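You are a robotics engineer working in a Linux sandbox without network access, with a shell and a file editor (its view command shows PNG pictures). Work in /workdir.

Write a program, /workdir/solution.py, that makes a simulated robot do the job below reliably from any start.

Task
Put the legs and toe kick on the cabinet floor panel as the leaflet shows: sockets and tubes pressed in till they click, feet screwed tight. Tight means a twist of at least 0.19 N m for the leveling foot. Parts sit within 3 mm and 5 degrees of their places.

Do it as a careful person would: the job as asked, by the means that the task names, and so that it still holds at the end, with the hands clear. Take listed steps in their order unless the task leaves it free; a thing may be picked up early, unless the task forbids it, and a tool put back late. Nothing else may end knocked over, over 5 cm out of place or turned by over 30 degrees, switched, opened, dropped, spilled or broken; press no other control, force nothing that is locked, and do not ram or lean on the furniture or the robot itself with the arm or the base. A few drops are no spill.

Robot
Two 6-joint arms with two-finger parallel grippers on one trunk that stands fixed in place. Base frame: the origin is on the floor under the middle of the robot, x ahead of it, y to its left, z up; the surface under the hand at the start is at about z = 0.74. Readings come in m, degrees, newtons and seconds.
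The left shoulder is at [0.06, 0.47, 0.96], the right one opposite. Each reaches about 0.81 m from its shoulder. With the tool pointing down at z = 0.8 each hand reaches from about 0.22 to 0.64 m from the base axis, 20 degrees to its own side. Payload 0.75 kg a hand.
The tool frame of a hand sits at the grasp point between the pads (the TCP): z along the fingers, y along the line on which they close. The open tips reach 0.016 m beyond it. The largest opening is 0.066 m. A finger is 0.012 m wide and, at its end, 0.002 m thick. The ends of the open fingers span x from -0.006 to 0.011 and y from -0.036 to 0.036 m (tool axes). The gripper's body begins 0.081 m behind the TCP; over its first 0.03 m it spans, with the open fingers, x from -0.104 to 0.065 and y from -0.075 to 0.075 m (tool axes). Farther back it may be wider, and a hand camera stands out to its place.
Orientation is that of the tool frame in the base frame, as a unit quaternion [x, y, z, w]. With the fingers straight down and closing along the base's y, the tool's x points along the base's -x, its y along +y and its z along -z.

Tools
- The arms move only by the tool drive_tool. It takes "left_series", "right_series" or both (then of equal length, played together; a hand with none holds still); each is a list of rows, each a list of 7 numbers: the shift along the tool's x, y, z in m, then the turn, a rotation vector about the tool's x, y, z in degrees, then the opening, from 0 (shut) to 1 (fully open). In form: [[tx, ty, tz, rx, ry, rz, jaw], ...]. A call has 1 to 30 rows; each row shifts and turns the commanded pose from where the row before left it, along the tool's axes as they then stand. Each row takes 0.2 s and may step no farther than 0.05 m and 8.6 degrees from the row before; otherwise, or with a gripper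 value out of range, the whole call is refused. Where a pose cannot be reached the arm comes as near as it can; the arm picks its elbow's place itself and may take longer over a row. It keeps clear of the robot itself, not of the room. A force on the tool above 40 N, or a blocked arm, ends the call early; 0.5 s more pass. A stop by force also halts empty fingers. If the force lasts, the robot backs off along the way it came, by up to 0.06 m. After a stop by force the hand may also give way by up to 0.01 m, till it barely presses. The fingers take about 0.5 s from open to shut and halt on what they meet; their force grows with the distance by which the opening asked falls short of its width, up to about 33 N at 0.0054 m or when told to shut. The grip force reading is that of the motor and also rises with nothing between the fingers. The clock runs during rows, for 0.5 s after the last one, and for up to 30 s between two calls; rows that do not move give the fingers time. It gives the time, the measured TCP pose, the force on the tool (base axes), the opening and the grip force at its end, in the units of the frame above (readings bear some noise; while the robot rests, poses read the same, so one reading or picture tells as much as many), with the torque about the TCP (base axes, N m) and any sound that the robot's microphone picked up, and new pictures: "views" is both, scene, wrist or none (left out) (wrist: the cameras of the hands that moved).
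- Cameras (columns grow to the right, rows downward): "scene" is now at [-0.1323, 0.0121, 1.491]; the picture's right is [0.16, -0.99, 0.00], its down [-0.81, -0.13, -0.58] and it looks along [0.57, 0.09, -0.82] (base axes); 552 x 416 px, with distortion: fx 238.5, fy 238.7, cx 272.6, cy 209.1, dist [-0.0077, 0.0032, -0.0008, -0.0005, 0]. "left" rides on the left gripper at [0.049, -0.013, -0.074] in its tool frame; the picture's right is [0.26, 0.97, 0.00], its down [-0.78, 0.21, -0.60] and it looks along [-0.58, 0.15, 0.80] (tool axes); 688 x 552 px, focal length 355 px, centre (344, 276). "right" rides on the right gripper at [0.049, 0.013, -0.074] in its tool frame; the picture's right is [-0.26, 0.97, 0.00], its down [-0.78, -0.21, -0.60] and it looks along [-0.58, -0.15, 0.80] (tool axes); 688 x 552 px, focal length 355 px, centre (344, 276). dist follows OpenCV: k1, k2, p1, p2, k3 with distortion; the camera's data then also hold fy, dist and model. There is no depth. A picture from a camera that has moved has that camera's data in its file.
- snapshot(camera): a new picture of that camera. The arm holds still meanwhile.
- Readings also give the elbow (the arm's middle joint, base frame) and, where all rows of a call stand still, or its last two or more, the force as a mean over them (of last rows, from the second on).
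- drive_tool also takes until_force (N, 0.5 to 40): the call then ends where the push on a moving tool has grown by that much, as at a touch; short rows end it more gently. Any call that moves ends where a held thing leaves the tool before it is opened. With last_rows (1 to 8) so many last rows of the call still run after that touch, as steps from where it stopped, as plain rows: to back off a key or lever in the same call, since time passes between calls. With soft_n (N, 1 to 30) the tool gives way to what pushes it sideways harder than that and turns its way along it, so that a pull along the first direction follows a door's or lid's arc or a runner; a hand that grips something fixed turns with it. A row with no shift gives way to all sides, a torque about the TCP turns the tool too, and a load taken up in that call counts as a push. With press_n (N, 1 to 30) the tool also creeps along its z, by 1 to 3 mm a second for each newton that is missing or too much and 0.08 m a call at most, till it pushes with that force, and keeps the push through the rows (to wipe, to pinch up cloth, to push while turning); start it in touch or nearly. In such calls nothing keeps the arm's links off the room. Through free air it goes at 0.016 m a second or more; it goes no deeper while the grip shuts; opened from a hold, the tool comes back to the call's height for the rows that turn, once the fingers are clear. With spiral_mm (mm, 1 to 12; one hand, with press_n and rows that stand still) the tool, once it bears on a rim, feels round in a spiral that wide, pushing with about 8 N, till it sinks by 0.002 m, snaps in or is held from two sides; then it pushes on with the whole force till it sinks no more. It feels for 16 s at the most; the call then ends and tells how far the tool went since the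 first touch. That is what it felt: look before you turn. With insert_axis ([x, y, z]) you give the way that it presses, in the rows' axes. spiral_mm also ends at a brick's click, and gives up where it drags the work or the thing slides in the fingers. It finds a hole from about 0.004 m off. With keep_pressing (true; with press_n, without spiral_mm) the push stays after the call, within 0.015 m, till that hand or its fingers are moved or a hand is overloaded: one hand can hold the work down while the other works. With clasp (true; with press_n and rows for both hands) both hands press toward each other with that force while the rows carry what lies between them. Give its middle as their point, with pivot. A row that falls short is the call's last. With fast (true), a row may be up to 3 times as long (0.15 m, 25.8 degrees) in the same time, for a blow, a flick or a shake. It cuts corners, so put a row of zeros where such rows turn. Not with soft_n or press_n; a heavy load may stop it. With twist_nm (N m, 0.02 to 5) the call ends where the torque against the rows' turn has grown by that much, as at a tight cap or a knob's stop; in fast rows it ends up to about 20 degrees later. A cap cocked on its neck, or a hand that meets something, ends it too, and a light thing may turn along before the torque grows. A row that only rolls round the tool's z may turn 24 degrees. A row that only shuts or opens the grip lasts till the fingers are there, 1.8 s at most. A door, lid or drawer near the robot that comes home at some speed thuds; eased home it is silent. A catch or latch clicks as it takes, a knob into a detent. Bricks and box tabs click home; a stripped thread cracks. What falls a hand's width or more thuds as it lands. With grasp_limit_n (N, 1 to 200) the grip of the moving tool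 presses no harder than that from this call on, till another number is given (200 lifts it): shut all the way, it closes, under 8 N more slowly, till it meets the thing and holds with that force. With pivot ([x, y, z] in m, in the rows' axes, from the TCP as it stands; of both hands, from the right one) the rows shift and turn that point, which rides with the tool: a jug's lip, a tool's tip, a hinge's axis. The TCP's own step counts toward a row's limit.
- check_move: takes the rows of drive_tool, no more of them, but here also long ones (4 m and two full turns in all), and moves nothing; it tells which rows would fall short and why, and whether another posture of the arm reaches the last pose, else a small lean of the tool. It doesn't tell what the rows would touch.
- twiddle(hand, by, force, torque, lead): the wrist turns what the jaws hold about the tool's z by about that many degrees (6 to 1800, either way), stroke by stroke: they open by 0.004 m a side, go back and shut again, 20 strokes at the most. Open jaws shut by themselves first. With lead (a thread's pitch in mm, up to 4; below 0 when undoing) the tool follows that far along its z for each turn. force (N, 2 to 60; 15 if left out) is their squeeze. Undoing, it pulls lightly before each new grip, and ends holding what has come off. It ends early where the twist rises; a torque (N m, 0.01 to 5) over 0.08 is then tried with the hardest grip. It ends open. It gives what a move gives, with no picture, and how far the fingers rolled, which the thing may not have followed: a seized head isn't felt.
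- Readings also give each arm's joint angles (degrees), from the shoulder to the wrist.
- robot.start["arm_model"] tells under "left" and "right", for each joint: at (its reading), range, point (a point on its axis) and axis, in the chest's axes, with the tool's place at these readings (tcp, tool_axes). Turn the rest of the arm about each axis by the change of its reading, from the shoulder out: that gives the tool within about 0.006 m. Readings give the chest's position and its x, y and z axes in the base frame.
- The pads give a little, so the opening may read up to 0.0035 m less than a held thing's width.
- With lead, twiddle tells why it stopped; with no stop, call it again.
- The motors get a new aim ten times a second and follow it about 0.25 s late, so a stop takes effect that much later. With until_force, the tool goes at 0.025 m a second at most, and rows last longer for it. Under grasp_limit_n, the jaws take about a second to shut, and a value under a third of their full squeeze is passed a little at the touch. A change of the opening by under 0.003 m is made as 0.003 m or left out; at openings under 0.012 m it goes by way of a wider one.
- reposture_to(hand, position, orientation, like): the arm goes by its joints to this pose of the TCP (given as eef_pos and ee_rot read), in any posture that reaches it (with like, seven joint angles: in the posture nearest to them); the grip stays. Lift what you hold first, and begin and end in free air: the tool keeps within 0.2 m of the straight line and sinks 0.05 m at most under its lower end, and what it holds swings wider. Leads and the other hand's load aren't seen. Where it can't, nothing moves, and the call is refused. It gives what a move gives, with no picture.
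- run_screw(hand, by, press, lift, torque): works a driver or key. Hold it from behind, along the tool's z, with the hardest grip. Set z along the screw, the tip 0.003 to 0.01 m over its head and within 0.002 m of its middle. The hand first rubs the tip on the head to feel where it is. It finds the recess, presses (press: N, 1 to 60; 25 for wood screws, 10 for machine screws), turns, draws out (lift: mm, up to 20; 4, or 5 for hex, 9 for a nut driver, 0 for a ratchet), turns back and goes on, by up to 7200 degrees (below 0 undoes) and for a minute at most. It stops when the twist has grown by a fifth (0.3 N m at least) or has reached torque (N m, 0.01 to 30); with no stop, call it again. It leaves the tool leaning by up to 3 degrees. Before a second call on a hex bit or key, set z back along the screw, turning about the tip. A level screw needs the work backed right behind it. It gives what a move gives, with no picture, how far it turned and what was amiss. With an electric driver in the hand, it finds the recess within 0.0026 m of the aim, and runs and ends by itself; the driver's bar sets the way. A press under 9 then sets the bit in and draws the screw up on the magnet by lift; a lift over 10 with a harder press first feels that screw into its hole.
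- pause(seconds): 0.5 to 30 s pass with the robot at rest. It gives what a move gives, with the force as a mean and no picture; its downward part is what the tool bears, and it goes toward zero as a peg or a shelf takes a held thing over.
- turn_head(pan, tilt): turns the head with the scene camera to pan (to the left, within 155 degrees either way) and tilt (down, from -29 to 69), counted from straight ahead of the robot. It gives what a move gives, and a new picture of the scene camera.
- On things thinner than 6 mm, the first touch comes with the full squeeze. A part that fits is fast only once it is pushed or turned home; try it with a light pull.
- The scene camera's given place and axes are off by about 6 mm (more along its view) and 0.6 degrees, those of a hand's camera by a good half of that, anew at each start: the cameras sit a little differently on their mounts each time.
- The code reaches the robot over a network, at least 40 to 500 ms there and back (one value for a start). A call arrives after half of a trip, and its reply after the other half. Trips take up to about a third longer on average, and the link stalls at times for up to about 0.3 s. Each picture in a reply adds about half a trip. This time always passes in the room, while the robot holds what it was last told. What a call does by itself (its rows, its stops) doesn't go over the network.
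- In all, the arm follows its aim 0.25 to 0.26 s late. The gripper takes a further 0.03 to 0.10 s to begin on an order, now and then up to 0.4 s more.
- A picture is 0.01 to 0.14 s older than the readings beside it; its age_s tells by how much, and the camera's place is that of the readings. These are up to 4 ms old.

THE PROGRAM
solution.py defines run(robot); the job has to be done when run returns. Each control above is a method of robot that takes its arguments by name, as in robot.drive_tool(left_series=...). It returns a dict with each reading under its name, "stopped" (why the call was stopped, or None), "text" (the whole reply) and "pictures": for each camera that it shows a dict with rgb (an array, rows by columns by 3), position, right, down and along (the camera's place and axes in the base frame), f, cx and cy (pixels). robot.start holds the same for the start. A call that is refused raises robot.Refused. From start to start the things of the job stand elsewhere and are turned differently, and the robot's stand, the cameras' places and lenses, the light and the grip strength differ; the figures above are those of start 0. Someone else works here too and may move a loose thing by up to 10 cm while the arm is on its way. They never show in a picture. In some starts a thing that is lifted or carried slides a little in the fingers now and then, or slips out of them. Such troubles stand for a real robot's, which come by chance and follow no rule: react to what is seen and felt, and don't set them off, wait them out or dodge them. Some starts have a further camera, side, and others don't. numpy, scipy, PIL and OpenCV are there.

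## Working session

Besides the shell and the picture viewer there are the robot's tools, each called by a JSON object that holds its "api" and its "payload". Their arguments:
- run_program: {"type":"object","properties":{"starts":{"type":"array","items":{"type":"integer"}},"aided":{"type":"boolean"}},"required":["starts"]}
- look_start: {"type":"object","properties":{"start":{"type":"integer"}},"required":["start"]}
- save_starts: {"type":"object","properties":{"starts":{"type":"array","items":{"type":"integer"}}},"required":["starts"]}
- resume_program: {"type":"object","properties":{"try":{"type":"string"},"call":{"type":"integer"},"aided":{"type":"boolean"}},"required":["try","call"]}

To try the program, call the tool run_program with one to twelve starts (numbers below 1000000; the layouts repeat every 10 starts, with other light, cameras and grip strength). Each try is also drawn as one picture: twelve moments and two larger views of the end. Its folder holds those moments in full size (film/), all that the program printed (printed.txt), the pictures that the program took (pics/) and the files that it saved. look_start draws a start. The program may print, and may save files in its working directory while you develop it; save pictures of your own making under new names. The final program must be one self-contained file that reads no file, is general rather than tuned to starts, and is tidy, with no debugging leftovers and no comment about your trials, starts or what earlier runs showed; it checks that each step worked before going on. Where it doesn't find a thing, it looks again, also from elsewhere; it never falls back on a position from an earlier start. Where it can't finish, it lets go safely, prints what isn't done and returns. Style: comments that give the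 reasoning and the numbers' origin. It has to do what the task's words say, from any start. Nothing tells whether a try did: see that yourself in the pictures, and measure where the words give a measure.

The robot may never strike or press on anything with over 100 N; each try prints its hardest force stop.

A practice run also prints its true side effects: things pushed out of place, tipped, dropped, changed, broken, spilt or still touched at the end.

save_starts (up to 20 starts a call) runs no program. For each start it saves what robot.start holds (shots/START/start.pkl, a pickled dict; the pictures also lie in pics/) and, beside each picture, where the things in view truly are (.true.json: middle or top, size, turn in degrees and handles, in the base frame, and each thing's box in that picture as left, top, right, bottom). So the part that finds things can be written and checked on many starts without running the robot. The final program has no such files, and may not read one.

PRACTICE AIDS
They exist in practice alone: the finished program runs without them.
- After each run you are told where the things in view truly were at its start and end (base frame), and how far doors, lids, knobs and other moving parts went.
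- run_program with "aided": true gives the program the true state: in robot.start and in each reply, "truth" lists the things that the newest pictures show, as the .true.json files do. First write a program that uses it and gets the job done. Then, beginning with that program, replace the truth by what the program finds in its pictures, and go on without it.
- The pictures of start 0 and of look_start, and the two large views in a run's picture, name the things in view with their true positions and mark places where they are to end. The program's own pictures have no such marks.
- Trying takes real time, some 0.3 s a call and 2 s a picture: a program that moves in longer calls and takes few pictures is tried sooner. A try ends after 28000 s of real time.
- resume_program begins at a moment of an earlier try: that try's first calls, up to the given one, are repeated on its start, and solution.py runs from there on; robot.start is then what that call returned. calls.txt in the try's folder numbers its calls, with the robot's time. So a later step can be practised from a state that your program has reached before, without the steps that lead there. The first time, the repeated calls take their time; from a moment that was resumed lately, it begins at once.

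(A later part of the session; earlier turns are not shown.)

{"api": "run_program", "payload": {"starts": [30,31,32,33,34,35,36,37,38,39], "aided": true}}

```text
start 30: the program ran to its end; ended at 1660 s after 937 calls; force stops 0; side effects: none; picture: runs/024_start30/film.png
truly, at the start (base frame, m): cabinet floor panel middle [0.362, 0.261, 0.749], turned -87.0 degrees; toe kick clip middle [0.56, 0.536, 0.757], turned 7.0 degrees; toe kick clip middle [0.522, 0.625, 0.757], turned 150.0 degrees; toe kick board middle [0.54, 0.238, 0.789], turned -92.0 degrees; leg socket middle [0.41, 0.617, 0.759], turned 141.0 degrees; leg tube middle [0.46, -0.125, 0.755], turned 24.0 degrees; leveling foot middle [0.285, -0.077, 0.757], turned -24.0 degrees; leg socket middle [0.479, 0.515, 0.759], turned -111.0 degrees; leg tube middle [0.378, -0.063, 0.755], turned 160.0 degrees; leveling foot middle [0.295, -0.194, 0.757], turned -67.0 degrees; leg socket middle [0.295, 0.515, 0.759], turned -70.0 degrees; leg tube middle [0.618, 0.068, 0.755], turned -102.0 degrees; leveling foot middle [0.67, 0.21, 0.757], turned 82.0 degrees; leg socket middle [0.299, 0.673, 0.759], turned -129.0 degrees; leg tube middle [0.628, -0.092, 0.755], turned 179.0 degrees; leveling foot middle [0.283, 0.008, 0.757], turned -122.0 degrees
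truly, at the end (base frame, m): cabinet floor panel middle [0.356, 0.263, 0.749], turned -87.0 degrees; toe kick clip middle [0.289, 0.124, 0.803], turned -87.0 degrees; toe kick board middle [0.249, 0.257, 0.807], turned -87.0 degrees; leg socket middle [0.445, 0.133, 0.767], turned 93.0 degrees; leg tube middle [0.431, 0.402, 0.806], turned 137.0 degrees; leveling foot middle [0.431, 0.402, 0.845], turned 25.0 degrees; leg socket middle [0.297, 0.125, 0.766], turned -177.0 degrees; leg tube middle [0.444, 0.133, 0.806], turned -123.0 degrees; leveling foot middle [0.297, 0.125, 0.845], turned -139.0 degrees; leg tube middle [0.297, 0.125, 0.806], turned -42.0 degrees; leveling foot middle [0.283, 0.395, 0.845], turned -125.0 degrees; leg socket middle [0.431, 0.402, 0.766], turned -177.0 degrees; leg tube middle [0.283, 0.395, 0.806], turned -103.0 degrees; leveling foot middle [0.444, 0.133, 0.845], turned -119.0 degrees
The legs and the toe kick are on.

start 31: the program ran to its end; ended at 1854 s after 1128 calls; force stops 0; side effects: none; picture: runs/024_start31/film.png
truly, at the start (base frame, m): cabinet floor panel middle [0.425, 0.2, 0.749], turned -90.0 degrees; toe kick clip middle [0.308, 0.465, 0.757], turned -108.0 degrees; toe kick clip middle [0.41, 0.454, 0.757], turned -57.0 degrees; toe kick board middle [0.642, 0.173, 0.789], turned -100.0 degrees; leg socket middle [0.445, 0.597, 0.759], turned 78.0 degrees; leg tube middle [0.324, -0.242, 0.755], turned -22.0 degrees; leveling foot middle [0.537, -0.167, 0.757], turned -157.0 degrees; leg socket middle [0.296, 0.552, 0.759], turned -86.0 degrees; leg tube middle [0.335, -0.078, 0.755], turned 76.0 degrees; leveling foot middle [0.407, -0.239, 0.757], turned 152.0 degrees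; leg socket middle [0.56, 0.485, 0.759], turned 61.0 degrees; leg tube middle [0.425, -0.141, 0.755], turned -95.0 degrees; leveling foot middle [0.533, -0.077, 0.757], turned 31.0 degrees; leg socket middle [0.325, 0.688, 0.759], turned 153.0 degrees; leg tube middle [0.57, -0.279, 0.755], turned -113.0 degrees; leveling foot middle [0.639, -0.138, 0.757], turned -89.0 degrees
truly, at the end (base frame, m): cabinet floor panel middle [0.422, 0.199, 0.749], turned -90.0 degrees; toe kick board middle [0.314, 0.199, 0.807], turned -90.0 degrees; leg tube middle [0.357, 0.334, 0.806], turned -151.0 degrees; leveling foot middle [0.504, 0.064, 0.845], turned 128.0 degrees; leg tube middle [0.505, 0.334, 0.806], turned -150.0 degrees; leveling foot middle [0.505, 0.334, 0.845], turned -146.0 degrees; leg socket middle [0.504, 0.064, 0.766], turned 0.0 degrees; leg tube middle [0.356, 0.064, 0.806], turned -166.0 degrees; leveling foot middle [0.356, 0.064, 0.845], turned 35.0 degrees; leg socket middle [0.505, 0.334, 0.766], turned 90.0 degrees; leg tube middle [0.504, 0.064, 0.806], turned 119.0 degrees; leveling foot middle [0.357, 0.334, 0.845], turned 45.0 degrees
While fitting the socket at the rear right: the socket is not where it was
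The legs and the toe kick are on.

start 32: the program ran to its end; ended at 2041 s after 1256 calls; force stops 0; side effects: none; picture: runs/024_start32/film.png
truly, at the start (base frame, m): cabinet floor panel middle [0.416, 0.133, 0.749], turned -92.0 degrees; toe kick clip middle [0.385, 0.479, 0.757], turned -2.0 degrees; toe kick clip middle [0.434, 0.601, 0.757], turned -79.0 degrees; toe kick board middle [0.613, 0.223, 0.789], turned -84.0 degrees; leg socket middle [0.322, 0.388, 0.759], turned -13.0 degrees; leg tube middle [0.675, -0.247, 0.755], turned -21.0 degrees; leveling foot middle [0.412, -0.125, 0.757], turned -76.0 degrees; leg socket middle [0.299, 0.483, 0.759], turned 61.0 degrees; leg tube middle [0.599, -0.349, 0.755], turned -107.0 degrees; leveling foot middle [0.634, -0.142, 0.757], turned 113.0 degrees; leg socket middle [0.477, 0.469, 0.759], turned 83.0 degrees; leg tube middle [0.636, -0.047, 0.755], turned -104.0 degrees; leveling foot middle [0.545, -0.162, 0.757], turned -128.0 degrees; leg socket middle [0.561, 0.485, 0.759], turned 168.0 degrees; leg tube middle [0.467, -0.268, 0.755], turned 58.0 degrees; leveling foot middle [0.311, -0.202, 0.757], turned -27.0 degrees
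truly, at the end (base frame, m): cabinet floor panel middle [0.408, 0.131, 0.749], turned -93.0 degrees; toe kick board middle [0.3, 0.136, 0.807], turned -93.0 degrees; leg tube middle [0.334, 0.0, 0.806], turned 164.0 degrees; leveling foot middle [0.497, 0.261, 0.845], turned -6.0 degrees; leg tube middle [0.497, 0.261, 0.806], turned -152.0 degrees; leveling foot middle [0.349, 0.269, 0.845], turned 124.0 degrees; leg socket middle [0.497, 0.261, 0.766], turned 87.0 degrees; leg tube middle [0.349, 0.269, 0.806], turned 145.0 degrees; leveling foot middle [0.482, -0.009, 0.845], turned -130.0 degrees; leg socket middle [0.482, -0.009, 0.766], turned 177.0 degrees; leg tube middle [0.482, -0.009, 0.806], turned 177.0 degrees; leveling foot middle [0.334, 0.0, 0.845], turned -15.0 degrees
While fitting the socket at the rear left: the socket is not where it was
The legs and the toe kick are on.

start 33: the program ran to its end; ended at 2049 s after 1191 calls; force stops 2, the hardest at 41 N; side effects: none; picture: runs/024_start33/film.png
truly, at the start (base frame, m): cabinet floor panel middle [0.406, 0.228, 0.749], turned -91.0 degrees; toe kick clip middle [0.587, 0.629, 0.757], turned -155.0 degrees; toe kick clip middle [0.587, 0.463, 0.757], turned -3.0 degrees; toe kick board middle [0.636, 0.148, 0.789], turned -98.0 degrees; leg socket middle [0.333, 0.523, 0.759], turned -90.0 degrees; leg tube middle [0.387, -0.009, 0.755], turned 85.0 degrees; leveling foot middle [0.534, -0.025, 0.757], turned 161.0 degrees; leg socket middle [0.293, 0.652, 0.759], turned -78.0 degrees; leg tube middle [0.312, -0.285, 0.755], turned 59.0 degrees; leveling foot middle [0.352, -0.11, 0.757], turned -99.0 degrees; leg socket middle [0.429, 0.504, 0.759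], turned -153.0 degrees; leg tube middle [0.466, -0.126, 0.755], turned -178.0 degrees; leveling foot middle [0.623, -0.119, 0.757], turned -153.0 degrees; leg socket middle [0.42, 0.593, 0.759], turned -107.0 degrees; leg tube middle [0.445, -0.251, 0.755], turned 69.0 degrees; leveling foot middle [0.614, -0.238, 0.757], turned 110.0 degrees
truly, at the end (base frame, m): cabinet floor panel middle [0.397, 0.231, 0.749], turned -92.0 degrees; toe kick clip middle [0.327, 0.368, 0.803], turned -91.0 degrees; toe kick clip middle [0.318, 0.098, 0.803], turned -89.0 degrees; toe kick board middle [0.636, 0.148, 0.789], turned -98.0 degrees; leg socket middle [0.336, 0.368, 0.766], turned -92.0 degrees; leg tube middle [0.327, 0.098, 0.806], turned -163.0 degrees; leveling foot middle [0.327, 0.098, 0.845], turned -171.0 degrees; leg socket middle [0.327, 0.098, 0.766], turned 178.0 degrees; leg tube middle [0.475, 0.093, 0.806], turned -105.0 degrees; leveling foot middle [0.484, 0.363, 0.845], turned 65.0 degrees; leg socket middle [0.484, 0.363, 0.766], turned 178.0 degrees; leg tube middle [0.336, 0.368, 0.806], turned -85.0 degrees; leveling foot middle [0.336, 0.368, 0.845], turned -35.0 degrees; leg socket middle [0.475, 0.093, 0.767], turned 178.0 degrees; leg tube middle [0.484, 0.363, 0.806], turned -73.0 degrees; leveling foot middle [0.475, 0.093, 0.845], turned 114.0 degrees
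While fitting the tube at the front right: stopped in row 23 (left hand): the held thing left the tool; the commanded pose is now the measured one
While fitting the tube at the front right: the tube has slid too far in the fingers
While fitting the tube at the front right: stopped in row 22 (right hand): the force on the tool passed its limit at 40 N (the readings are from after the stop); the commanded pose is now the measured one
While fitting the tube at the front left: the tube is not where it was
While fitting the board: the board is not where it was
While fitting the board: the board is not where it was
CRASH                   ^^^^^^^^^^^^^^^^^^^^^^^^^^^^^^^^^^^^^^^
RuntimeError: too many troubles

start 34: the program ran to its end; ended at 1827 s after 1080 calls; force stops 0; side effects: none; picture: runs/024_start34/film.png
truly, at the start (base frame, m): cabinet floor panel middle [0.419, 0.224, 0.749], turned -91.0 degrees; toe kick clip middle [0.584, 0.487, 0.757], turned 70.0 degrees; toe kick clip middle [0.476, 0.654, 0.757], turned -71.0 degrees; toe kick board middle [0.659, 0.174, 0.789], turned 88.0 degrees; leg socket middle [0.294, 0.499, 0.759], turned 173.0 degrees; leg tube middle [0.317, -0.077, 0.755], turned 1.0 degrees; leveling foot middle [0.438, -0.028, 0.757], turned 90.0 degrees; leg socket middle [0.385, 0.468, 0.759], turned 170.0 degrees; leg tube middle [0.567, -0.157, 0.755], turned 52.0 degrees; leveling foot middle [0.375, -0.191, 0.757], turned -173.0 degrees; leg socket middle [0.492, 0.5, 0.759], turned 173.0 degrees; leg tube middle [0.398, -0.106, 0.755], turned 71.0 degrees; leveling foot middle [0.574, -0.244, 0.757], turned -3.0 degrees; leg socket middle [0.367, 0.686, 0.759], turned 164.0 degrees; leg tube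 middle [0.391, -0.293, 0.755], turned -84.0 degrees; leveling foot middle [0.673, -0.181, 0.757], turned 78.0 degrees
truly, at the end (base frame, m): cabinet floor panel middle [0.415, 0.226, 0.749], turned -91.0 degrees; toe kick clip middle [0.339, 0.092, 0.803], turned -91.0 degrees; toe kick board middle [0.308, 0.228, 0.807], turned -91.0 degrees; leg tube middle [0.5, 0.359, 0.806], turned -166.0 degrees; leveling foot middle [0.494, 0.089, 0.845], turned 67.0 degrees; leg socket middle [0.5, 0.359, 0.766], turned 179.0 degrees; leg tube middle [0.352, 0.362, 0.806], turned -136.0 degrees; leveling foot middle [0.5, 0.359, 0.845], turned -161.0 degrees; leg socket middle [0.494, 0.089, 0.766], turned 89.0 degrees; leg tube middle [0.494, 0.089, 0.806], turned 119.0 degrees; leveling foot middle [0.346, 0.092, 0.845], turned 11.0 degrees; leg socket middle [0.346, 0.092, 0.766], turned 89.0 degrees; leg tube middle [0.346, 0.092, 0.806], turned -47.0 degrees; leveling foot middle [0.352, 0.362, 0.845], turned -180.0 degrees
The legs and the toe kick are on.

start 35: the program ran to its end; ended at 2366 s after 1182 calls; force stops 0; side effects: none; picture: runs/024_start35/film.png
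truly, at the start (base frame, m): cabinet floor panel middle [0.425, 0.1, 0.749], turned -90.0 degrees; toe kick clip middle [0.679, 0.096, 0.757], turned 115.0 degrees; toe kick clip middle [0.505, 0.495, 0.757], turned -78.0 degrees; toe kick board middle [0.601, 0.1, 0.789], turned -90.0 degrees; leg socket middle [0.405, 0.459, 0.759], turned -68.0 degrees; leg tube middle [0.462, -0.247, 0.755], turned -152.0 degrees; leveling foot middle [0.554, -0.2, 0.757], turned -149.0 degrees; leg socket middle [0.328, 0.37, 0.759], turned -160.0 degrees; leg tube middle [0.351, -0.124, 0.755], turned 80.0 degrees; leveling foot middle [0.656, -0.146, 0.757], turned -42.0 degrees; leg socket middle [0.392, 0.608, 0.759], turned 96.0 degrees; leg tube middle [0.355, -0.179, 0.755], turned -111.0 degrees; leveling foot middle [0.331, -0.25, 0.757], turned -71.0 degrees; leg socket middle [0.538, 0.415, 0.759], turned 1.0 degrees; leg tube middle [0.351, -0.337, 0.755], turned 103.0 degrees; leveling foot middle [0.513, -0.374, 0.757], turned 39.0 degrees
truly, at the end (base frame, m): cabinet floor panel middle [0.42, 0.102, 0.749], turned -90.0 degrees; toe kick board middle [0.313, 0.102, 0.807], turned -90.0 degrees; leg tube middle [0.502, -0.033, 0.806], turned -180.0 degrees; leveling foot middle [0.502, -0.033, 0.845], turned -149.0 degrees; leg tube middle [0.355, 0.237, 0.806], turned -46.0 degrees; leveling foot middle [0.355, 0.237, 0.845], turned -26.0 degrees; leg socket middle [0.503, 0.237, 0.766], turned 0.0 degrees; leg tube middle [0.354, -0.033, 0.806], turned -30.0 degrees; leveling foot middle [0.354, -0.033, 0.845], turned -72.0 degrees; leg socket middle [0.502, -0.033, 0.766], turned -90.0 degrees; leg tube middle [0.503, 0.237, 0.806], turned -163.0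 degrees; leveling foot middle [0.503, 0.237, 0.845], turned 84.0 degrees
While fitting the socket at the rear left: the socket is not where it was
While fitting the tube at the front right: the tube can't be made out in the fingers
While fitting the foot at the front right: out of reach
The legs and the toe kick are on.

start 36: the program ran to its end; ended at 2590 s after 1385 calls; force stops 0; side effects: none; picture: runs/024_start36/film.png
truly, at the start (base frame, m): cabinet floor panel middle [0.421, 0.152, 0.749], turned -90.0 degrees; toe kick clip middle [0.557, 0.438, 0.757], turned -74.0 degrees; toe kick clip middle [0.505, 0.579, 0.757], turned 149.0 degrees; toe kick board middle [0.651, 0.099, 0.789], turned 105.0 degrees; leg socket middle [0.333, 0.639, 0.759], turned -50.0 degrees; leg tube middle [0.531, -0.299, 0.755], turned -68.0 degrees; leveling foot middle [0.519, -0.093, 0.757], turned 87.0 degrees; leg socket middle [0.314, 0.436, 0.759], turned -130.0 degrees; leg tube middle [0.38, -0.198, 0.755], turned 87.0 degrees; leveling foot middle [0.405, -0.103, 0.757], turned 130.0 degrees; leg socket middle [0.443, 0.417, 0.759], turned -60.0 degrees; leg tube middle [0.333, -0.282, 0.755], turned 124.0 degrees; leveling foot middle [0.579, -0.177, 0.757], turned 161.0 degrees; leg socket middle [0.413, 0.536, 0.759], turned -50.0 degrees; leg tube middle [0.409, -0.282, 0.755], turned -41.0 degrees; leveling foot middle [0.48, -0.218, 0.757], turned -121.0 degrees
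truly, at the end (base frame, m): cabinet floor panel middle [0.408, 0.157, 0.749], turned -88.0 degrees; toe kick board middle [0.301, 0.152, 0.807], turned -87.0 degrees; leg socket middle [0.485, 0.295, 0.766], turned -88.0 degrees; leg tube middle [0.485, 0.295, 0.806], turned 153.0 degrees; leveling foot middle [0.337, 0.289, 0.845], turned 105.0 degrees; leg socket middle [0.337, 0.289, 0.766], turned -178.0 degrees; leg tube middle [0.496, 0.025, 0.806], turned -116.0 degrees; leveling foot middle [0.485, 0.295, 0.845], turned 102.0 degrees; leg socket middle [0.496, 0.025, 0.766], turned 2.0 degrees; leg tube middle [0.348, 0.019, 0.806], turned -156.0 degrees; leveling foot middle [0.496, 0.025, 0.845], turned -151.0 degrees; leg tube middle [0.337, 0.289, 0.806], turned -162.0 degrees; leveling foot middle [0.348, 0.019, 0.845], turned -89.0 degrees
While fitting the tube at the front right: the tube has slid too far in the fingers
The legs and the toe kick are on.

start 37: the program ran to its end; ended at 2318 s after 1263 calls; force stops 1, the hardest at 40 N; side effects: none; picture: runs/024_start37/film.png
truly, at the start (base frame, m): cabinet floor panel middle [0.425, 0.2, 0.749], turned -90.0 degrees; toe kick clip middle [0.61, 0.52, 0.757], turned 58.0 degrees; toe kick clip middle [0.516, 0.547, 0.757], turned 170.0 degrees; toe kick board middle [0.691, 0.175, 0.789], turned -88.0 degrees; leg socket middle [0.329, 0.517, 0.759], turned -111.0 degrees; leg tube middle [0.389, -0.041, 0.755], turned 137.0 degrees; leveling foot middle [0.5, -0.036, 0.757], turned 89.0 degrees; leg socket middle [0.419, 0.536, 0.759], turned 160.0 degrees; leg tube middle [0.521, -0.127, 0.755], turned 158.0 degrees; leveling foot middle [0.366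, -0.238, 0.757], turned -143.0 degrees; leg socket middle [0.658, 0.601, 0.759], turned 92.0 degrees; leg tube middle [0.62, 0.054, 0.755], turned -120.0 degrees; leveling foot middle [0.493, -0.291, 0.757], turned -84.0 degrees; leg socket middle [0.455, 0.656, 0.759], turned 33.0 degrees; leg tube middle [0.334, -0.148, 0.755], turned 131.0 degrees; leveling foot middle [0.669, -0.175, 0.757], turned 119.0 degrees
truly, at the end (base frame, m): cabinet floor panel middle [0.419, 0.203, 0.749], turned -90.0 degrees; toe kick board middle [0.311, 0.203, 0.807], turned -90.0 degrees; leg tube middle [0.353, 0.067, 0.806], turned -44.0 degrees; leveling foot middle [0.501, 0.068, 0.845], turned 44.0 degrees; leg tube middle [0.352, 0.337, 0.806], turned -149.0 degrees; leveling foot middle [0.353, 0.067, 0.845], turned -173.0 degrees; leg socket middle [0.501, 0.068, 0.766], turned 0.0 degrees; leg tube middle [0.501, 0.068, 0.806], turned -74.0 degrees; leveling foot middle [0.501, 0.338, 0.845], turned -39.0 degrees; leg socket middle [0.501, 0.338, 0.766], turned 0.0 degrees; leg tube middle [0.501, 0.338, 0.806], turned -146.0 degrees; leveling foot middle [0.352, 0.337, 0.845], turned -142.0 degrees
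While fitting the socket at the front right: the socket is not where it was
While fitting the foot at the rear right: the panel is not where it was
While fitting the board: stopped in row 5 (left hand): the force on the tool passed its limit at 40 N (the readings are from after the stop); the commanded pose is now the measured one
The legs and the toe kick are on.

start 38: the program ran to its end; ended at 1588 s after 991 calls; force stops 0; side effects: none; picture: runs/024_start38/film.png
truly, at the start (base frame, m): cabinet floor panel middle [0.356, 0.166, 0.749], turned -92.0 degrees; toe kick clip middle [0.515, 0.488, 0.757], turned 120.0 degrees; toe kick clip middle [0.254, 0.49, 0.757], turned 86.0 degrees; toe kick board middle [0.54, 0.154, 0.789], turned -89.0 degrees; leg socket middle [0.312, 0.412, 0.759], turned -110.0 degrees; leg tube middle [0.576, -0.173, 0.755], turned -143.0 degrees; leveling foot middle [0.459, -0.167, 0.757], turned -66.0 degrees; leg socket middle [0.359, 0.526, 0.759], turned 109.0 degrees; leg tube middle [0.449, -0.072, 0.755], turned -107.0 degrees; leveling foot middle [0.285, -0.135, 0.757], turned 11.0 degrees; leg socket middle [0.406, 0.412, 0.759], turned 111.0 degrees; leg tube middle [0.664, 0.066, 0.755], turned 133.0 degrees; leveling foot middle [0.3, -0.298, 0.757], turned -117.0 degrees; leg socket middle [0.487, 0.572, 0.759], turned 107.0 degrees; leg tube middle [0.515, -0.268, 0.755], turned 96.0 degrees; leveling foot middle [0.51, -0.34, 0.757], turned 158.0 degrees
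truly, at the end (base frame, m): cabinet floor panel middle [0.352, 0.166, 0.749], turned -92.0 degrees; toe kick clip middle [0.274, 0.034, 0.803], turned -92.0 degrees; toe kick board middle [0.244, 0.169, 0.807], turned -92.0 degrees; leg tube middle [0.282, 0.033, 0.806], turned -91.0 degrees; leveling foot middle [0.43, 0.029, 0.845], turned -84.0 degrees; leg tube middle [0.43, 0.029, 0.806], turned -167.0 degrees; leveling foot middle [0.438, 0.298, 0.845], turned 54.0 degrees; leg socket middle [0.438, 0.298, 0.766], turned 88.0 degrees; leg tube middle [0.29, 0.303, 0.806], turned -136.0 degrees; leveling foot middle [0.29, 0.303, 0.845], turned -119.0 degrees; leg socket middle [0.43, 0.029, 0.766], turned 88.0 degrees; leg tube middle [0.438, 0.298, 0.806], turned -33.0 degrees; leveling foot middle [0.282, 0.033, 0.845], turned -160.0 degrees
While fitting the tube at the rear left: the tube lies the other way round
The legs and the toe kick are on.

start 39: the program ran to its end; ended at 645 s after 330 calls; force stops 0; side effects: none; picture: runs/024_start39/film.png
truly, at the start (base frame, m): cabinet floor panel middle [0.357, 0.359, 0.749], turned -89.0 degrees; toe kick clip middle [0.568, 0.667, 0.757], turned 0.0 degrees; toe kick clip middle [0.373, 0.682, 0.757], turned -22.0 degrees; toe kick board middle [0.53, 0.251, 0.789], turned -90.0 degrees; leg socket middle [0.469, 0.697, 0.759], turned -83.0 degrees; leg tube middle [0.324, 0.039, 0.755], turned 46.0 degrees; leveling foot middle [0.445, -0.067, 0.757], turned 15.0 degrees; leg socket middle [0.257, 0.727, 0.759], turned -57.0 degrees; leg tube middle [0.669, 0.045, 0.755], turned 80.0 degrees; leveling foot middle [0.627, 0.126, 0.757], turned 165.0 degrees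; leg socket middle [0.433, 0.799, 0.759], turned 70.0 degrees; leg tube middle [0.576, -0.033, 0.755], turned -91.0 degrees; leveling foot middle [0.644, 0.329, 0.757], turned -57.0 degrees; leg socket middle [0.483, 0.615, 0.759], turned 85.0 degrees; leg tube middle [0.43, 0.107, 0.755], turned -101.0 degrees; leveling foot middle [0.56, -0.136, 0.757], turned 1.0 degrees
truly, at the end (base frame, m): cabinet floor panel middle [0.354, 0.361, 0.749], turned -90.0 degrees; toe kick clip middle [0.568, 0.667, 0.757], turned 0.0 degrees; toe kick clip middle [0.373, 0.682, 0.757], turned -22.0 degrees; toe kick board middle [0.387, 0.799, 0.789], turned 30.0 degrees; leg socket middle [0.436, 0.496, 0.767], turned -90.0 degrees; leg tube middle [0.435, 0.496, 0.806], turned 163.0 degrees; leveling foot middle [0.445, -0.067, 0.757], turned 15.0 degrees; leg socket middle [0.288, 0.497, 0.767], turned -90.0 degrees; leg tube middle [0.669, 0.045, 0.755], turned 80.0 degrees; leveling foot middle [0.561, 0.272, 0.757], turned 134.0 degrees; leg socket middle [0.435, 0.226, 0.766], turned 0.0 degrees; leg tube middle [0.287, 0.227, 0.806], turned -150.0 degrees; leveling foot middle [0.644, 0.329, 0.757], turned -57.0 degrees; leg socket middle [0.287, 0.227, 0.766], turned 0.0 degrees; leg tube middle [0.435, 0.226, 0.806], turned 151.0 degrees; leveling foot middle [0.56, -0.136, 0.757], turned 1.0 degrees
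While fitting the socket at the rear right: row 6 (row 6: the arm would meet the robot's body; short by 0.005 m and 4.0 degrees)
While fitting the tube at the front left: row 2 (row 2: joint 2 at its end (1 is at the shoulder); short by 0.005 m and 0.0 degrees)
While fitting the tube at the front left: no hand can bring the tube at the front left
While fitting the tube at the front left: no hand can bring the tube at the front left
While fitting the tube at the front left: no hand can bring the tube at the front left
While fitting the tube at the front left: no hand can bring the tube at the front left
CRASH                   ^^^^^^^^^^^^^^^^^^^^^^^^^^^^^^^^^^^^^^^
RuntimeError: too many troubles
```

```bash
cd /workdir; cp -r src /tmp/src_024; cat tools/o.sh; for s in 30 31 32 33 34 35 36 37 38 39; do echo "## $s"; grep -E "TROUBLE|INJECT|REFUSED|real " runs/024_start$s/out.txt | cut -c1-150; done
```

```text
#!/bin/bash
# compact log of run $1 from call $2 to $3
f=$(ls -d /workdir/runs/$1* | head -1)/out.txt
grep -v -E "calib|misses|identify|ends|checkpoint" $f | awk -v a=${2:-0} -v b=${3:-99999} '{n=substr($1,2)+0; if ($1 !~ /^\[/ || (n>=a && n<=b)) print}' | sed -E 's/  +/ /g; s/\[ /[/g; s/ \]/]/g; s/ share / /; s/ None$//' | cut -c1-170 | uniq
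## 30
[937 1660s] real 2525 cpu 100
## 31
[57 149s] TROUBLE the socket is not where it was
[1128 1854s] real 3025 cpu 102
## 32
[80 200s] TROUBLE the socket is not where it was
[1256 2041s] real 3287 cpu 114
## 33
[273 548s] TROUBLE stopped in row 23 (left hand): the held thing left the tool; the commanded pose is now the measured one
[292 592s] TROUBLE the tube has slid too far in the fingers
[299 607s] TROUBLE stopped in row 22 (right hand): the force on the tool passed its limit at 40 N (the readings are from after the stop); the commande
[340 688s] TROUBLE the tube is not where it was
[612 1156s] INJECT pry None
[1172 2013s] TROUBLE the board is not where it was
[1191 2049s] TROUBLE the board is not where it was
    trace("TROUBLE", trouble)
    if _TR[0]>=MAX_TROUBLE: raise RuntimeError('too many troubles')
[1191 2049s] real 3036 cpu 145
## 34
[721 1274s] INJECT pry None
[1080 1827s] real 2902 cpu 98
## 35
[85 266s] TROUBLE the socket is not where it was
[249 587s] TROUBLE the tube can't be made out in the fingers
[963 1946s] TROUBLE out of reach
[1182 2366s] real 3818 cpu 178
## 36
[228 511s] TROUBLE the tube has slid too far in the fingers
[1385 2589s] real 3752 cpu 124
## 37
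[101 242s] TROUBLE the socket is not where it was
[598 1199s] TROUBLE the panel is not where it was
[1212 2226s] TROUBLE stopped in row 5 (left hand): the force on the tool passed its limit at 40 N (the readings are from after the stop); the commande
[1263 2318s] real 3296 cpu 126
## 38
[195 373s] TROUBLE the tube lies the other way round
[991 1588s] real 2386 cpu 107
## 39
[8 22s] TROUBLE row 6 (row 6: the arm would meet the robot's body; short by 0.005 m and 4.0 degrees)
[315 620s] TROUBLE row 2 (row 2: joint 2 at its end (1 is at the shoulder); short by 0.005 m and 0.0 degrees)
[321 631s] TROUBLE no hand can bring the tube at the front left
[324 636s] TROUBLE no hand can bring the tube at the front left
[327 640s] TROUBLE no hand can bring the tube at the front left
[330 645s] TROUBLE no hand can bring the tube at the front left
    trace("TROUBLE", trouble)
    if _TR[0]>=MAX_TROUBLE: raise RuntimeError('too many troubles')
[330 645s] real 875 cpu 65
```

```bash
cd /workdir; cat src/50_world.py src/60_find.py; cat tools/rp.py tools/m.py
```

```text
# ---------------------------------------------------------------------------
# What stands where, and ways between the things
# ---------------------------------------------------------------------------

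AMPLE = 0.016           # more room than this is as good as any


class Trouble(Exception):
    """A step did not go as planned."""


@lru_cache
def hand_points(gap):
    """Points on a hand (tool's frame), and the room that each needs."""
    z = np.array([16, 11, 5, -2, -10, -20, -30, -40, -50, -65]) * MM
    sections = np.stack([np.interp(-z, -FINGER[:, 0], column) for column in FINGER.T], 1)
    corners = finger_corners(gap, sections)
    fingers = np.concatenate([corners, (corners[:, :, :2] + corners[:, :, 2:]) / 2], 2).reshape(-1, 3)
    rail = grid([-22, 0, 22], span(75, 25), [-81, -111])
    camera = grid([42, 63], [-25, 0, 25], [-72, -98])
    bracket = grid([-102, -78, -52], [-27, 0, 27], [-83, -108, -133])
    body = np.concatenate([rail, camera, bracket]) * MM
    wrist = np.outer([-0.135, -0.165, -0.2], UP)
    return (np.concatenate([fingers, body, wrist]),
            np.concatenate([0.001 + 0.05 * (TIP - fingers[:, 2]), [0.008] * len(body), [0.055] * len(wrist)]))


def clearance(points, radii, things):
    """The least room between each set of balls and the things, up to AMPLE."""
    flat, radii = points.reshape(-1, 3), np.broadcast_to(radii, points.shape[:-1]).ravel()
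    room = np.full(len(flat), AMPLE)
    lows, highs = np.ascontiguousarray(flat.T) - (radii + AMPLE), np.ascontiguousarray(flat.T) + (radii + AMPLE)
    least, most = lows.min(1), highs.max(1)
    for thing in things:
        corners = apply(thing.pose, thing.kind.corners)
        low, high = corners.min(0), corners.max(0)
        if np.all(least < high) and np.all(most > low):
            near = np.nonzero(np.all((lows < high[:, None]) & (highs > low[:, None]), 0))[0]
            local = apply(inv(thing.pose), flat[near])
            for solid in thing.kind.bulk:
                room[near] = np.minimum(room[near], solid.distance(local) - radii[near])
    return room.reshape(points.shape[:-1]).min(-1)


def hand_room(T, gap, things):
    """The least spare room round a hand at each of the poses T."""
    points, needs = hand_points(round(gap, 3))
    return clearance(apply(T, points), needs, things)


def table_room(T, gap):
    points, needs = hand_points(round(gap, 3))
    return (T[..., 2, :3] @ points.T - needs).min(-1) + T[..., 2, 3] - TABLE_Z


HAND_BULK = Kind("hand", [Block((-104, 65), (-75, 75), (-240, -70), BLACK), Block((-21, 31), (-55, 55), (-70, 16), BLACK)])
FOREARM_BULK = Kind("forearm", [Ring(110, (-50, 300), BLACK)])


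def bulk(arm):
    """An arm as a thing that is in the way of the other one, or of the head's view."""
    return [Thing(HAND_BULK, arm.here), Thing(FOREARM_BULK, arm.links(arm.q)[0])]


class World:
    def __init__(self, arms):
        self.arms = arms
        # The robot keeps its hands this far from its stand and its shoulders (check_move shows it).
        self.stand = Thing(Kind("stand", [Block((-300, 185), (-800, 800), (600, 845), BLACK)] + [
            Ring(180, (600, arm.shoulder[2] / MM + 70), BLACK, centre=arm.shoulder[:2] / MM) for arm in arms]), np.eye(4))
        self.panel = None
        self.fitted = []        # parts in their places, posed in the panel's frame
        self.loose = []
        self.obstacles = []     # anything else that stands on the table
        self.top = None         # the cells of the map that are table top
        self.head = None        # the head camera's pose, corrected by the panel
        self.table = None       # those where a part can safely be set down

    @property
    def assembly(self):
        return [self.panel] + [part.moved(self.panel.pose) for part in self.fitted]

    def inset(self, points):
        """How far points lie inside the panel's edge, seen from above."""
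        return np.min((0.13, 0.19) - np.abs((points - self.panel.pose[:3, 3]) @ self.panel.pose[:3, :2]), -1)

    def lying(self, kind):
        return [thing for thing in self.loose if thing.kind is kind]

    def known(self, *but):
        return self.assembly + [thing for thing in self.loose if thing not in but]

    def things(self, *but):
        return self.known(*but) + self.obstacles + [self.stand]

    def room(self, arm, q):
        """The least spare room round the arm and its load in each of the postures q."""
        things, T = self.things(), arm.tool(q)
        for other in self.arms:
            if other is not arm:
                things += bulk(other) + ([other.held] if other.load else [])
        elbow, wrist, _ = arm.links(q)
        forearm = np.linspace(elbow[..., :3, 3], wrist[..., :3, 3], 7, axis=-2)
        gap = arm.load.kind.width if arm.load else arm.opening
        rooms = [hand_room(T, gap, things), table_room(T, gap), clearance(forearm, 0.045, things)]
        if arm.load:
            points = apply(T @ arm.load.pose, arm.load.kind.outline)
            rooms += [clearance(points, 0, things), points[..., 2].min(-1) - TABLE_Z]
        return np.min(rooms, 0)

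    def path(self, arm, goal):
        """Waypoints to the posture `goal`: the lowest arch that clears everything, or else a detour; or None."""
        def raised(q, lift, drawn_in=0.0):
            T = arm.links(q)[2]
            inward = unit((arm.shoulder - T[:3, 3]) * [1, 1, 0])
            options = arm.solve(shift(*(lift * UP + np.outer(drawn_in + lift * np.array([0, 0.1, 0.25, 0.5, 0.8]), inward)).T) @ T)
            return next((option for option in options if arm.slack(option) > min(arm.slack(q), 3) - 1), q)

        def ways():
            for drawn_in in (0, 0.04):
                for lifts in sorted(grid(*[[0, 0.03, 0.06, 0.1, 0.15, 0.22]] * 2), key=lambda pair: pair.sum() + pair.max()):
                    yield [raised(q, lift, drawn_in) for q, lift in zip((arm.q, goal), lifts) if lift]
            # A long load may have to be drawn in, or turned before or after the swing.
            for lift, drawn_in, swing, roll in grid([0.12, 0.2], [0, 0.07, 0.14], [0.5, 0, 1], [0.5, 0, 1]):
                between = arm.q + np.array([swing] * 5 + [roll]) * (goal - arm.q)
                yield [raised(arm.q, lift), raised(between, lift, drawn_in), raised(goal, lift)]

        ends, widest, best = self.room(arm, np.array([arm.q, goal])), 0.002, None
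        for corners in ways():
            path = arm._rows(np.array([arm.q, *corners, goal]), 0.012)
            way = np.cumsum(norm(np.diff(arm.links(np.array([arm.q, *path]))[2][:, :3, 3], axis=0)))
            room = self.room(arm, path)
            # Near its ends a way may be as tight as they are.
            margin = room[room < np.minimum(ends[0] + 0.15 * way, ends[1] + 0.15 * (way[-1] - way)) - 0.002].min(initial=AMPLE)
            # The arm cuts corners by about a centimetre, unless it halts at them.
            if margin > 0.015:
                return [*corners, goal]
            if margin > widest:
                widest, best = margin, [q for q in corners for _ in range(3)] + [goal]
        return best


# ---------------------------------------------------------------------------
# Finding things: colour tells where to look, edges tell what is there
# ---------------------------------------------------------------------------

# The table seen from above, and the part of it that a hand can get to.
CELL = 0.004
MAP = grid(np.arange(300) * CELL + 0.1, span(1.2, CELL), [TABLE_Z]).reshape(300, -1, 3)
IN_REACH = np.hypot(MAP[..., 0] - 0.06, np.abs(MAP[..., 1]) - 0.47) < 0.82
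AHEAD = IN_REACH & (MAP[..., 0] > 0.25) & (np.abs(MAP[..., 1]) < 0.6)
PART_HEIGHT = 0.018     # of a loose part's middle, roughly


def from_above(view, height):
    """The colour that the view has over each cell of the map at this height; NaN where it has none."""
    pixels = view.project(MAP + height * UP)
    return np.where(view.shows(pixels)[..., None], lookup(view.rgb, pixels), np.nan)


def tints(colours, table):
    """Masks of the cells that are plain wood, not wood at all, and white.

    Colours count relative to the table's, which cancels the light and the camera's cast."""
    sample = colours[table & ~np.isnan(colours[..., 0])]
    red, green, blue = np.moveaxis(colours / (np.median(sample, 0) if len(sample) else np.nan), -1, 0)
    # For the same red, grey has about 1.6 times the blue of this wood, and orange 0.6 times the green.
    grey, orange = blue > 1.22 * red, green < 0.8 * red
    return ~grey & ~orange & (red > 0.7), grey | orange | (red < 0.4), grey & (blue > 1.3)


def disc(radius):
    return (np.hypot(*np.meshgrid(span(radius, CELL), span(radius, CELL))) <= radius).astype(np.uint8)


def grown(mask, radius):
    """Wider by this radius, or narrower if it is below zero."""
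    return (cv2.dilate if radius > 0 else cv2.erode)(mask.astype(np.uint8), disc(abs(radius))) > 0


def patches(mask, least):
    """The connected patches of more than `least` square metres, without their holes, largest first."""
    labels, _ = ndimage.label(ndimage.binary_fill_holes(mask))
    areas = np.bincount(labels[labels > 0], minlength=1) * CELL ** 2
    return [labels == label for label in np.argsort(-areas) if areas[label] > least]


def hull(mask):
    corners = cv2.convexHull(np.argwhere(mask)[:, ::-1].astype(np.int32))
    return cv2.fillConvexPoly(np.zeros(mask.shape, np.uint8), corners, 1) > 0


def rectangle(patch):
    """The least rectangle round a patch: a frame with y along its length, and its width and length."""
    centre, size, yaw = cv2.minAreaRect(MAP[patch][:, :2].astype(np.float32))
    return shift(*centre, TABLE_Z) @ turn("z", yaw + 90 * (size[0] > size[1])), np.sort(size)


def steps(half, step, yaws=(0,)):
    """Level shifts and turns, as steps of a frame."""
    x, y, yaw = grid(span(half, step), span(half, step), yaws).T
    return np.stack([x, y, 0 * x, 0 * x, 0 * x, yaw], 1)


def level(pose, z):
    return shift(*pose[:2, 3], z) @ turn("z", heading(pose[:3, 0]))


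def find_panel(view, fitted):
    """The panel's pose as the view has it, or None. Its label and holes tell front from back."""
    for patch in patches(tints(from_above(view, PANEL_Z - TABLE_Z), AHEAD)[2], 0.04):
        frame, size = rectangle(patch)
        if norm(size - (0.26, 0.38)) < 0.05:
            poses = level(frame, PANEL_Z) @ turn("z", np.array([0, 180]))
            fits = [search([view], [Thing(PANEL, pose), *(part.moved(pose) for part in fitted)], [], pose,
                           [0.02, 0.02, 0.006, 0.6, 0.6, 3], steps(0.02, 0.004, span(4, 2)), blur=1.5) for pose in poses]
            best = np.argmax([result.merit for result in fits])
            trace("panel", [(round(f.merit), round(float(f.share), 2)) for f in fits])
            if fits[best].share > 0.5:
                return fits[best].move @ poses[best]
    return None


def find_room(view, world):
    """The table top, and a fence of posts at the foot of whatever tall white thing stands on it: the leaflet."""
    wood, _, white = tints(from_above(view, 0), AHEAD)
    panel = world.inset(MAP) > -0.04
    # Gaps of a part's size are bridged; narrow wood, such as the table's legs, is left out.
    core = patches(grown(grown(wood & IN_REACH | panel, 0.032), -0.1), 0)[0]
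    world.top = grown(hull(grown(core, 0.08) & wood), -0.012)
    world.obstacles = []
    for patch in patches(white & ~panel, 0.02):
        world.top &= ~grown(hull(patch), 0.028)
        rays = (MAP[patch] - view.eye)[:, :2]
        sectors = np.round(heading(rays) / 2)
        feet = [min(rays[sectors == sector], key=norm) for sector in np.unique(sectors)]
        posts = [Ring(80, (0, 300), WHITE, centre=(view.eye[:2] + foot + 0.04 * unit(foot)) / MM) for foot in feet]
        world.obstacles.append(Thing(Kind("leaflet", posts), shift(z=TABLE_Z)))


def find_board(view, world):
    """The board, standing on its edge, or None. Its pockets tell which way it faces."""
    def best_of(poses, half):
        fits = [search([view], [Thing(BOARD, pose)], world.assembly, pose, [half / 2, half / 2, 0.002, 0.3, 0.3, 6],
                       steps(half, 0.005, span(9, 1.5)), blur=1.5) for pose in poses]
        best = np.argmax([result.merit for result in fits])
        trace("board", [(round(f.merit), round(float(f.share), 2)) for f in fits])
        good = fits[best].share > 0.65 and fits[best].found > 27
        return Thing(BOARD, level(fits[best].move @ poses[best], poses[best][2, 3])) if good else None

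    def guesses():
        for board in world.lying(BOARD):
            yield best_of([board.pose], 0.02)
            yield best_of(board.pose @ turn("z", span(36, 18)), 0.11)
        # The board's face covers a strip that is wider than any other part.
        _, foreign, white = tints(from_above(view, 0.05), world.top)
        faces = ndimage.binary_fill_holes(grown(foreign & ~white & grown(world.top, 0.04), CELL))
        for half_width in (0.028, 0.02):
            for frame, size in map(rectangle, patches(grown(grown(faces, -half_width), half_width - CELL), 0.012)):
                if size[0] < 0.17 and 0.3 < size[1] < 0.55:
                    yield best_of(frame @ turn("z", np.array([0, 180])), 0.06)

    return next(filter(None, guesses()), None)


def oddities(view, world, things):
    """The cells at which the view shows something else than bare table or panel, though none of `things` is there."""
    colours = from_above(view, PART_HEIGHT)
    cells = world.top & ~np.isnan(colours[..., 0])
    _, expected, owner = cast(view.eye, unit(MAP[cells] + PART_HEIGHT * UP - view.eye), things)
    table, panel = np.zeros((2, *cells.shape), bool)
    table[cells], panel[cells] = owner < 0, norm(expected - WHITE) < 5
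    # Known things and the picture's blur reach a little beyond their outlines.
    table, panel = (mask & ~grown(cells & ~mask, 0.008) for mask in (table, panel))
    odd = table & tints(colours, table)[1]
    if panel.any():
        odd |= panel & (colours[..., 2] < 0.8 * np.median(colours[panel, 2]))
    return odd


def spots(odd, least=0.16):
    """The middles of patches that cover this share of a part-sized disc."""
    cover = cv2.filter2D(odd.astype(np.float32), -1, disc(0.024) / disc(0.024).sum())
    cover = cv2.GaussianBlur(cover, (0, 0), 2)
    return list(MAP[(cover > least) & (cover >= cv2.dilate(cover, disc(0.028)))] + PART_HEIGHT * UP)


def identify(view, world, spot, kinds):
    """The part that lies at a spot, or None."""
    frame, known = shift(*spot[:2], PANEL_Z if world.inset(spot) > 0 else TABLE_Z), world.known()
    moves = frame @ from_step(steps(0.03, 0.002)) @ inv(frame)
    fits = []
    for kind in kinds:
        guesses = []
        for lie in kind.lies():
            part = Thing(kind, frame @ lie)
            guesses += [(merit, part.moved(move)) for move, merit in zip(*best_moves(view, [part], known, moves, 2.5, 2))]
        fits += [(fit([view], [part], known, shift(*part.middle), [0.005, 0.005, 0.002, 0.5, 0.5, 10], (6, 4, 2, 1.2)), part)
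                 for _, part in sorted(guesses, key=lambda guess: -guess[0])[:8 if kind is TUBE else 3]]
    seen, part = max(fits, key=lambda pair: pair[0].merit)
    trace("identify", part.kind.name, view, part, seen)
    if seen.share < 0.53 or seen.found < 20:
        return None
    part = part.settled(seen.move, view.eye)
    if part.kind is TUBE:
        check_ends(view, part, known)
    return part


def check_ends(view, tube, others):
    """Weigh what the view tells of a tube's ends. Tells whether they had to be swapped."""
    tube.evidence += open_end_evidence(view, tube, others)
    trace("ends", round(tube.evidence, 1))
    swapped = tube.evidence < 0
    if swapped:
        tube.pose = tube.pose @ shift(z=2 * TUBE.middle[2]) @ turn("x", 180)
    tube.evidence = min(abs(tube.evidence), 2.5)
    return swapped


def open_end_evidence(view, tube, others):
    """Over 1 if the view shows a tube's open end where its pose has it, under -1 if at the other end."""
    def brightness(points):
        """The logarithm of the light at points on the tube; NaN where they are hidden."""
        points = apply(tube.pose, points.reshape(-1, 3))
        pixels = view.project(points)
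        free = cast(view.eye, unit(points - view.eye), others)[0] > norm(points - view.eye)
        light = ndimage.map_coordinates(view.light.mean(2), pixels.T[::-1], order=1, mode="nearest")
        return np.where(view.shows(pixels) & free, np.log(light + 1e-3), np.nan)

    def circles(radii, heights, angles):
        r, z, a = grid(radii, heights, np.radians(angles)).T
        return np.stack([r * np.cos(a), r * np.sin(a), z], 1) * MM

    eye = apply(inv(tube.pose), view.eye[None])[0]
    evidence = 0.0
    # Seen end on, a bore has under a quarter of the rim's light; a closed end is even.
    for height, sign in ((85, 1), (0, -1)):
        if sign * unit(eye - height * MM * UP)[2] > 0.35:
            bore, rim = (brightness(circles(radii, [height], range(0, 360, 15))) for radii in ([3, 6, 9], [14]))
            if np.isfinite(bore).mean() > 0.8 and np.isfinite(rim).mean() > 0.5:
                evidence += sign * np.clip((np.nanmedian(rim) - np.nanpercentile(bore, 25) - 0.7) / 0.25, -2, 3)
    # Seen from the side, a fine seam runs round it 24 mm from the open end.
    heights = np.arange(10, 75, 0.25)
    flank = brightness(circles([15.8], heights, heading(eye) + span(50, 4))).reshape(len(heights), -1)
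    lines = ndimage.gaussian_filter1d(flank, 1.5, axis=0) - ndimage.gaussian_filter1d(flank, 4, axis=0)
    counts = np.isfinite(lines).sum(1)
    profile = np.abs(np.nansum(lines, 1)) / np.sqrt(np.maximum(counts, 1))
    if (counts > 5).mean() > 0.25:
        here, there = (profile[np.abs(heights - height) < 3].max() / np.percentile(profile[counts > 5], 75) for height in (61, 24))
        evidence += np.clip((max(here, 3) - max(there, 3)) / 2, -3, 3)
    return evidence
# replay helpers: J=state(run,call); v=view(J,n)
exec(open('/workdir/tools/lib.py').read())
exec(open('/workdir/dev/truth.py').read())
_w=open('/workdir/dev/wrap.py').read();exec(_w[_w.index('def _enc'):_w.index('def checkpoint')])
def mm(T): return (to_step(T)*[1000,1000,1000,1,1,1]).round(1)
_L={}
def log(run):
    if run not in _L: _L[run]={r['N']:(n,k,r) for n,k,r in load(run)}
    return _L[run]
class Fake:
    Refused=KeyError
    def __init__(s,run): s.L=log(run);s.start=s.L[min(s.L)][2];s.n=0
    def snapshot(s,camera): r=s.L[s.n][2];return dict(r,pictures={camera:pic(r,camera)})
def goto(J,n):
    R=J.link.robot;R.n=n
    for k in sorted(R.L):
        if k<=n: J.link.readings.update({a:b for a,b in R.L[k][2].items() if a!='pictures'})
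def state(run,n):
    d=sorted(glob.glob(f'/workdir/runs/{run}*'))[0];f=[x for x in sorted(glob.glob(d+'/state*.pk')) if int(x[-7:-3])<=n][-1]
    J=_dec(pickle.load(open(f,'rb')),Link(Fake(run)));J.world.arms=J.arms;J.errors=(Trouble,KeyError);goto(J,n)
    if not hasattr(J.world,'stand'): J.world.stand=World(J.arms).stand;J.world.head=J.head
    J.__dict__.setdefault('threaded',False)
    for a in J.arms: a.shunned=getattr(a,'shunned',[])
    return J
def view(J,n):
    goto(J,n);c=J.link.robot.L[n][1]['camera'];return J.arms[c=='right'].look()
def truths(run,n):
    t=log(run)[n][2].get('truth',[]);return t['things'] if isinstance(t,dict) else t
class Stop(BaseException): pass
class Tape(Fake):
    def __getattr__(s,name):
        def f(**k):
            if s.n+1 not in s.L or s.n>=s.until: raise Stop('end')
            nm,kk,r=s.L[s.n+1]
            if nm!=name or (name=='snapshot' and kk!=k): raise Stop(f'diverged at {s.n+1}: {nm} {name}')
            s.n+=1;return dict(r,pictures={c:pic(r,c) for c in r.get('pictures',{})})
        return f
    snapshot=property(lambda s:s.__getattr__('snapshot'))
def replay(run,n,until=99999,before=None):
    """from the last checkpoint <= n, the present code runs on the logged replies; returns J and the locals of the frames at the trouble"""
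    d=sorted(glob.glob(f'/workdir/runs/{run}*'))[0];n0=[int(x[-7:-3]) for x in sorted(glob.glob(d+'/state*.pk')) if int(x[-7:-3])<=n][-1]
    J=state(run,n0);R=Tape(run);R.n=n0;R.until=until;J.link.robot=R
    if before: before(J)
    try:
        while True:
            seat=SEATS[J.done]
            if J.advance(seat):
                if seat.kind is not CLIP: J.world.fitted[-1]=replace(seat)
                J.done+=1
    except (Trouble,Stop) as e:
        tb=e.__traceback__;F={}
        while tb: F[tb.tb_frame.f_code.co_name]=tb.tb_frame.f_locals;tb=tb.tb_next
        print('ended at',R.n,repr(e),list(F)[1:]);return J,F
def checkpoint(J): pass
import sys,glob,cv2,numpy as np
d=sorted(glob.glob(f'/workdir/runs/{sys.argv[1]}*'))[0];ims=[]
for a in sys.argv[2:]:
    n=''.join(c for c in a if c.isdigit());t=a[len(n):]
    f=sorted(glob.glob(f'{d}/d{int(n):04d}{t}*.jpg'))
    if f: ims.append(cv2.imread(f[-1]))
    else: print('none',a)
k=2 if len(ims) in (2,4) else min(3,len(ims));ims=[cv2.resize(i,(688,552)) for i in ims]
while len(ims)%k: ims.append(0*ims[0])
im=np.vstack([np.hstack(ims[i:i+k]) for i in range(0,len(ims),k)])
if k==3: im=cv2.resize(im,None,fx=.8,fy=.8,interpolation=cv2.INTER_AREA)
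cv2.imwrite('/tmp/m.png',im)
```

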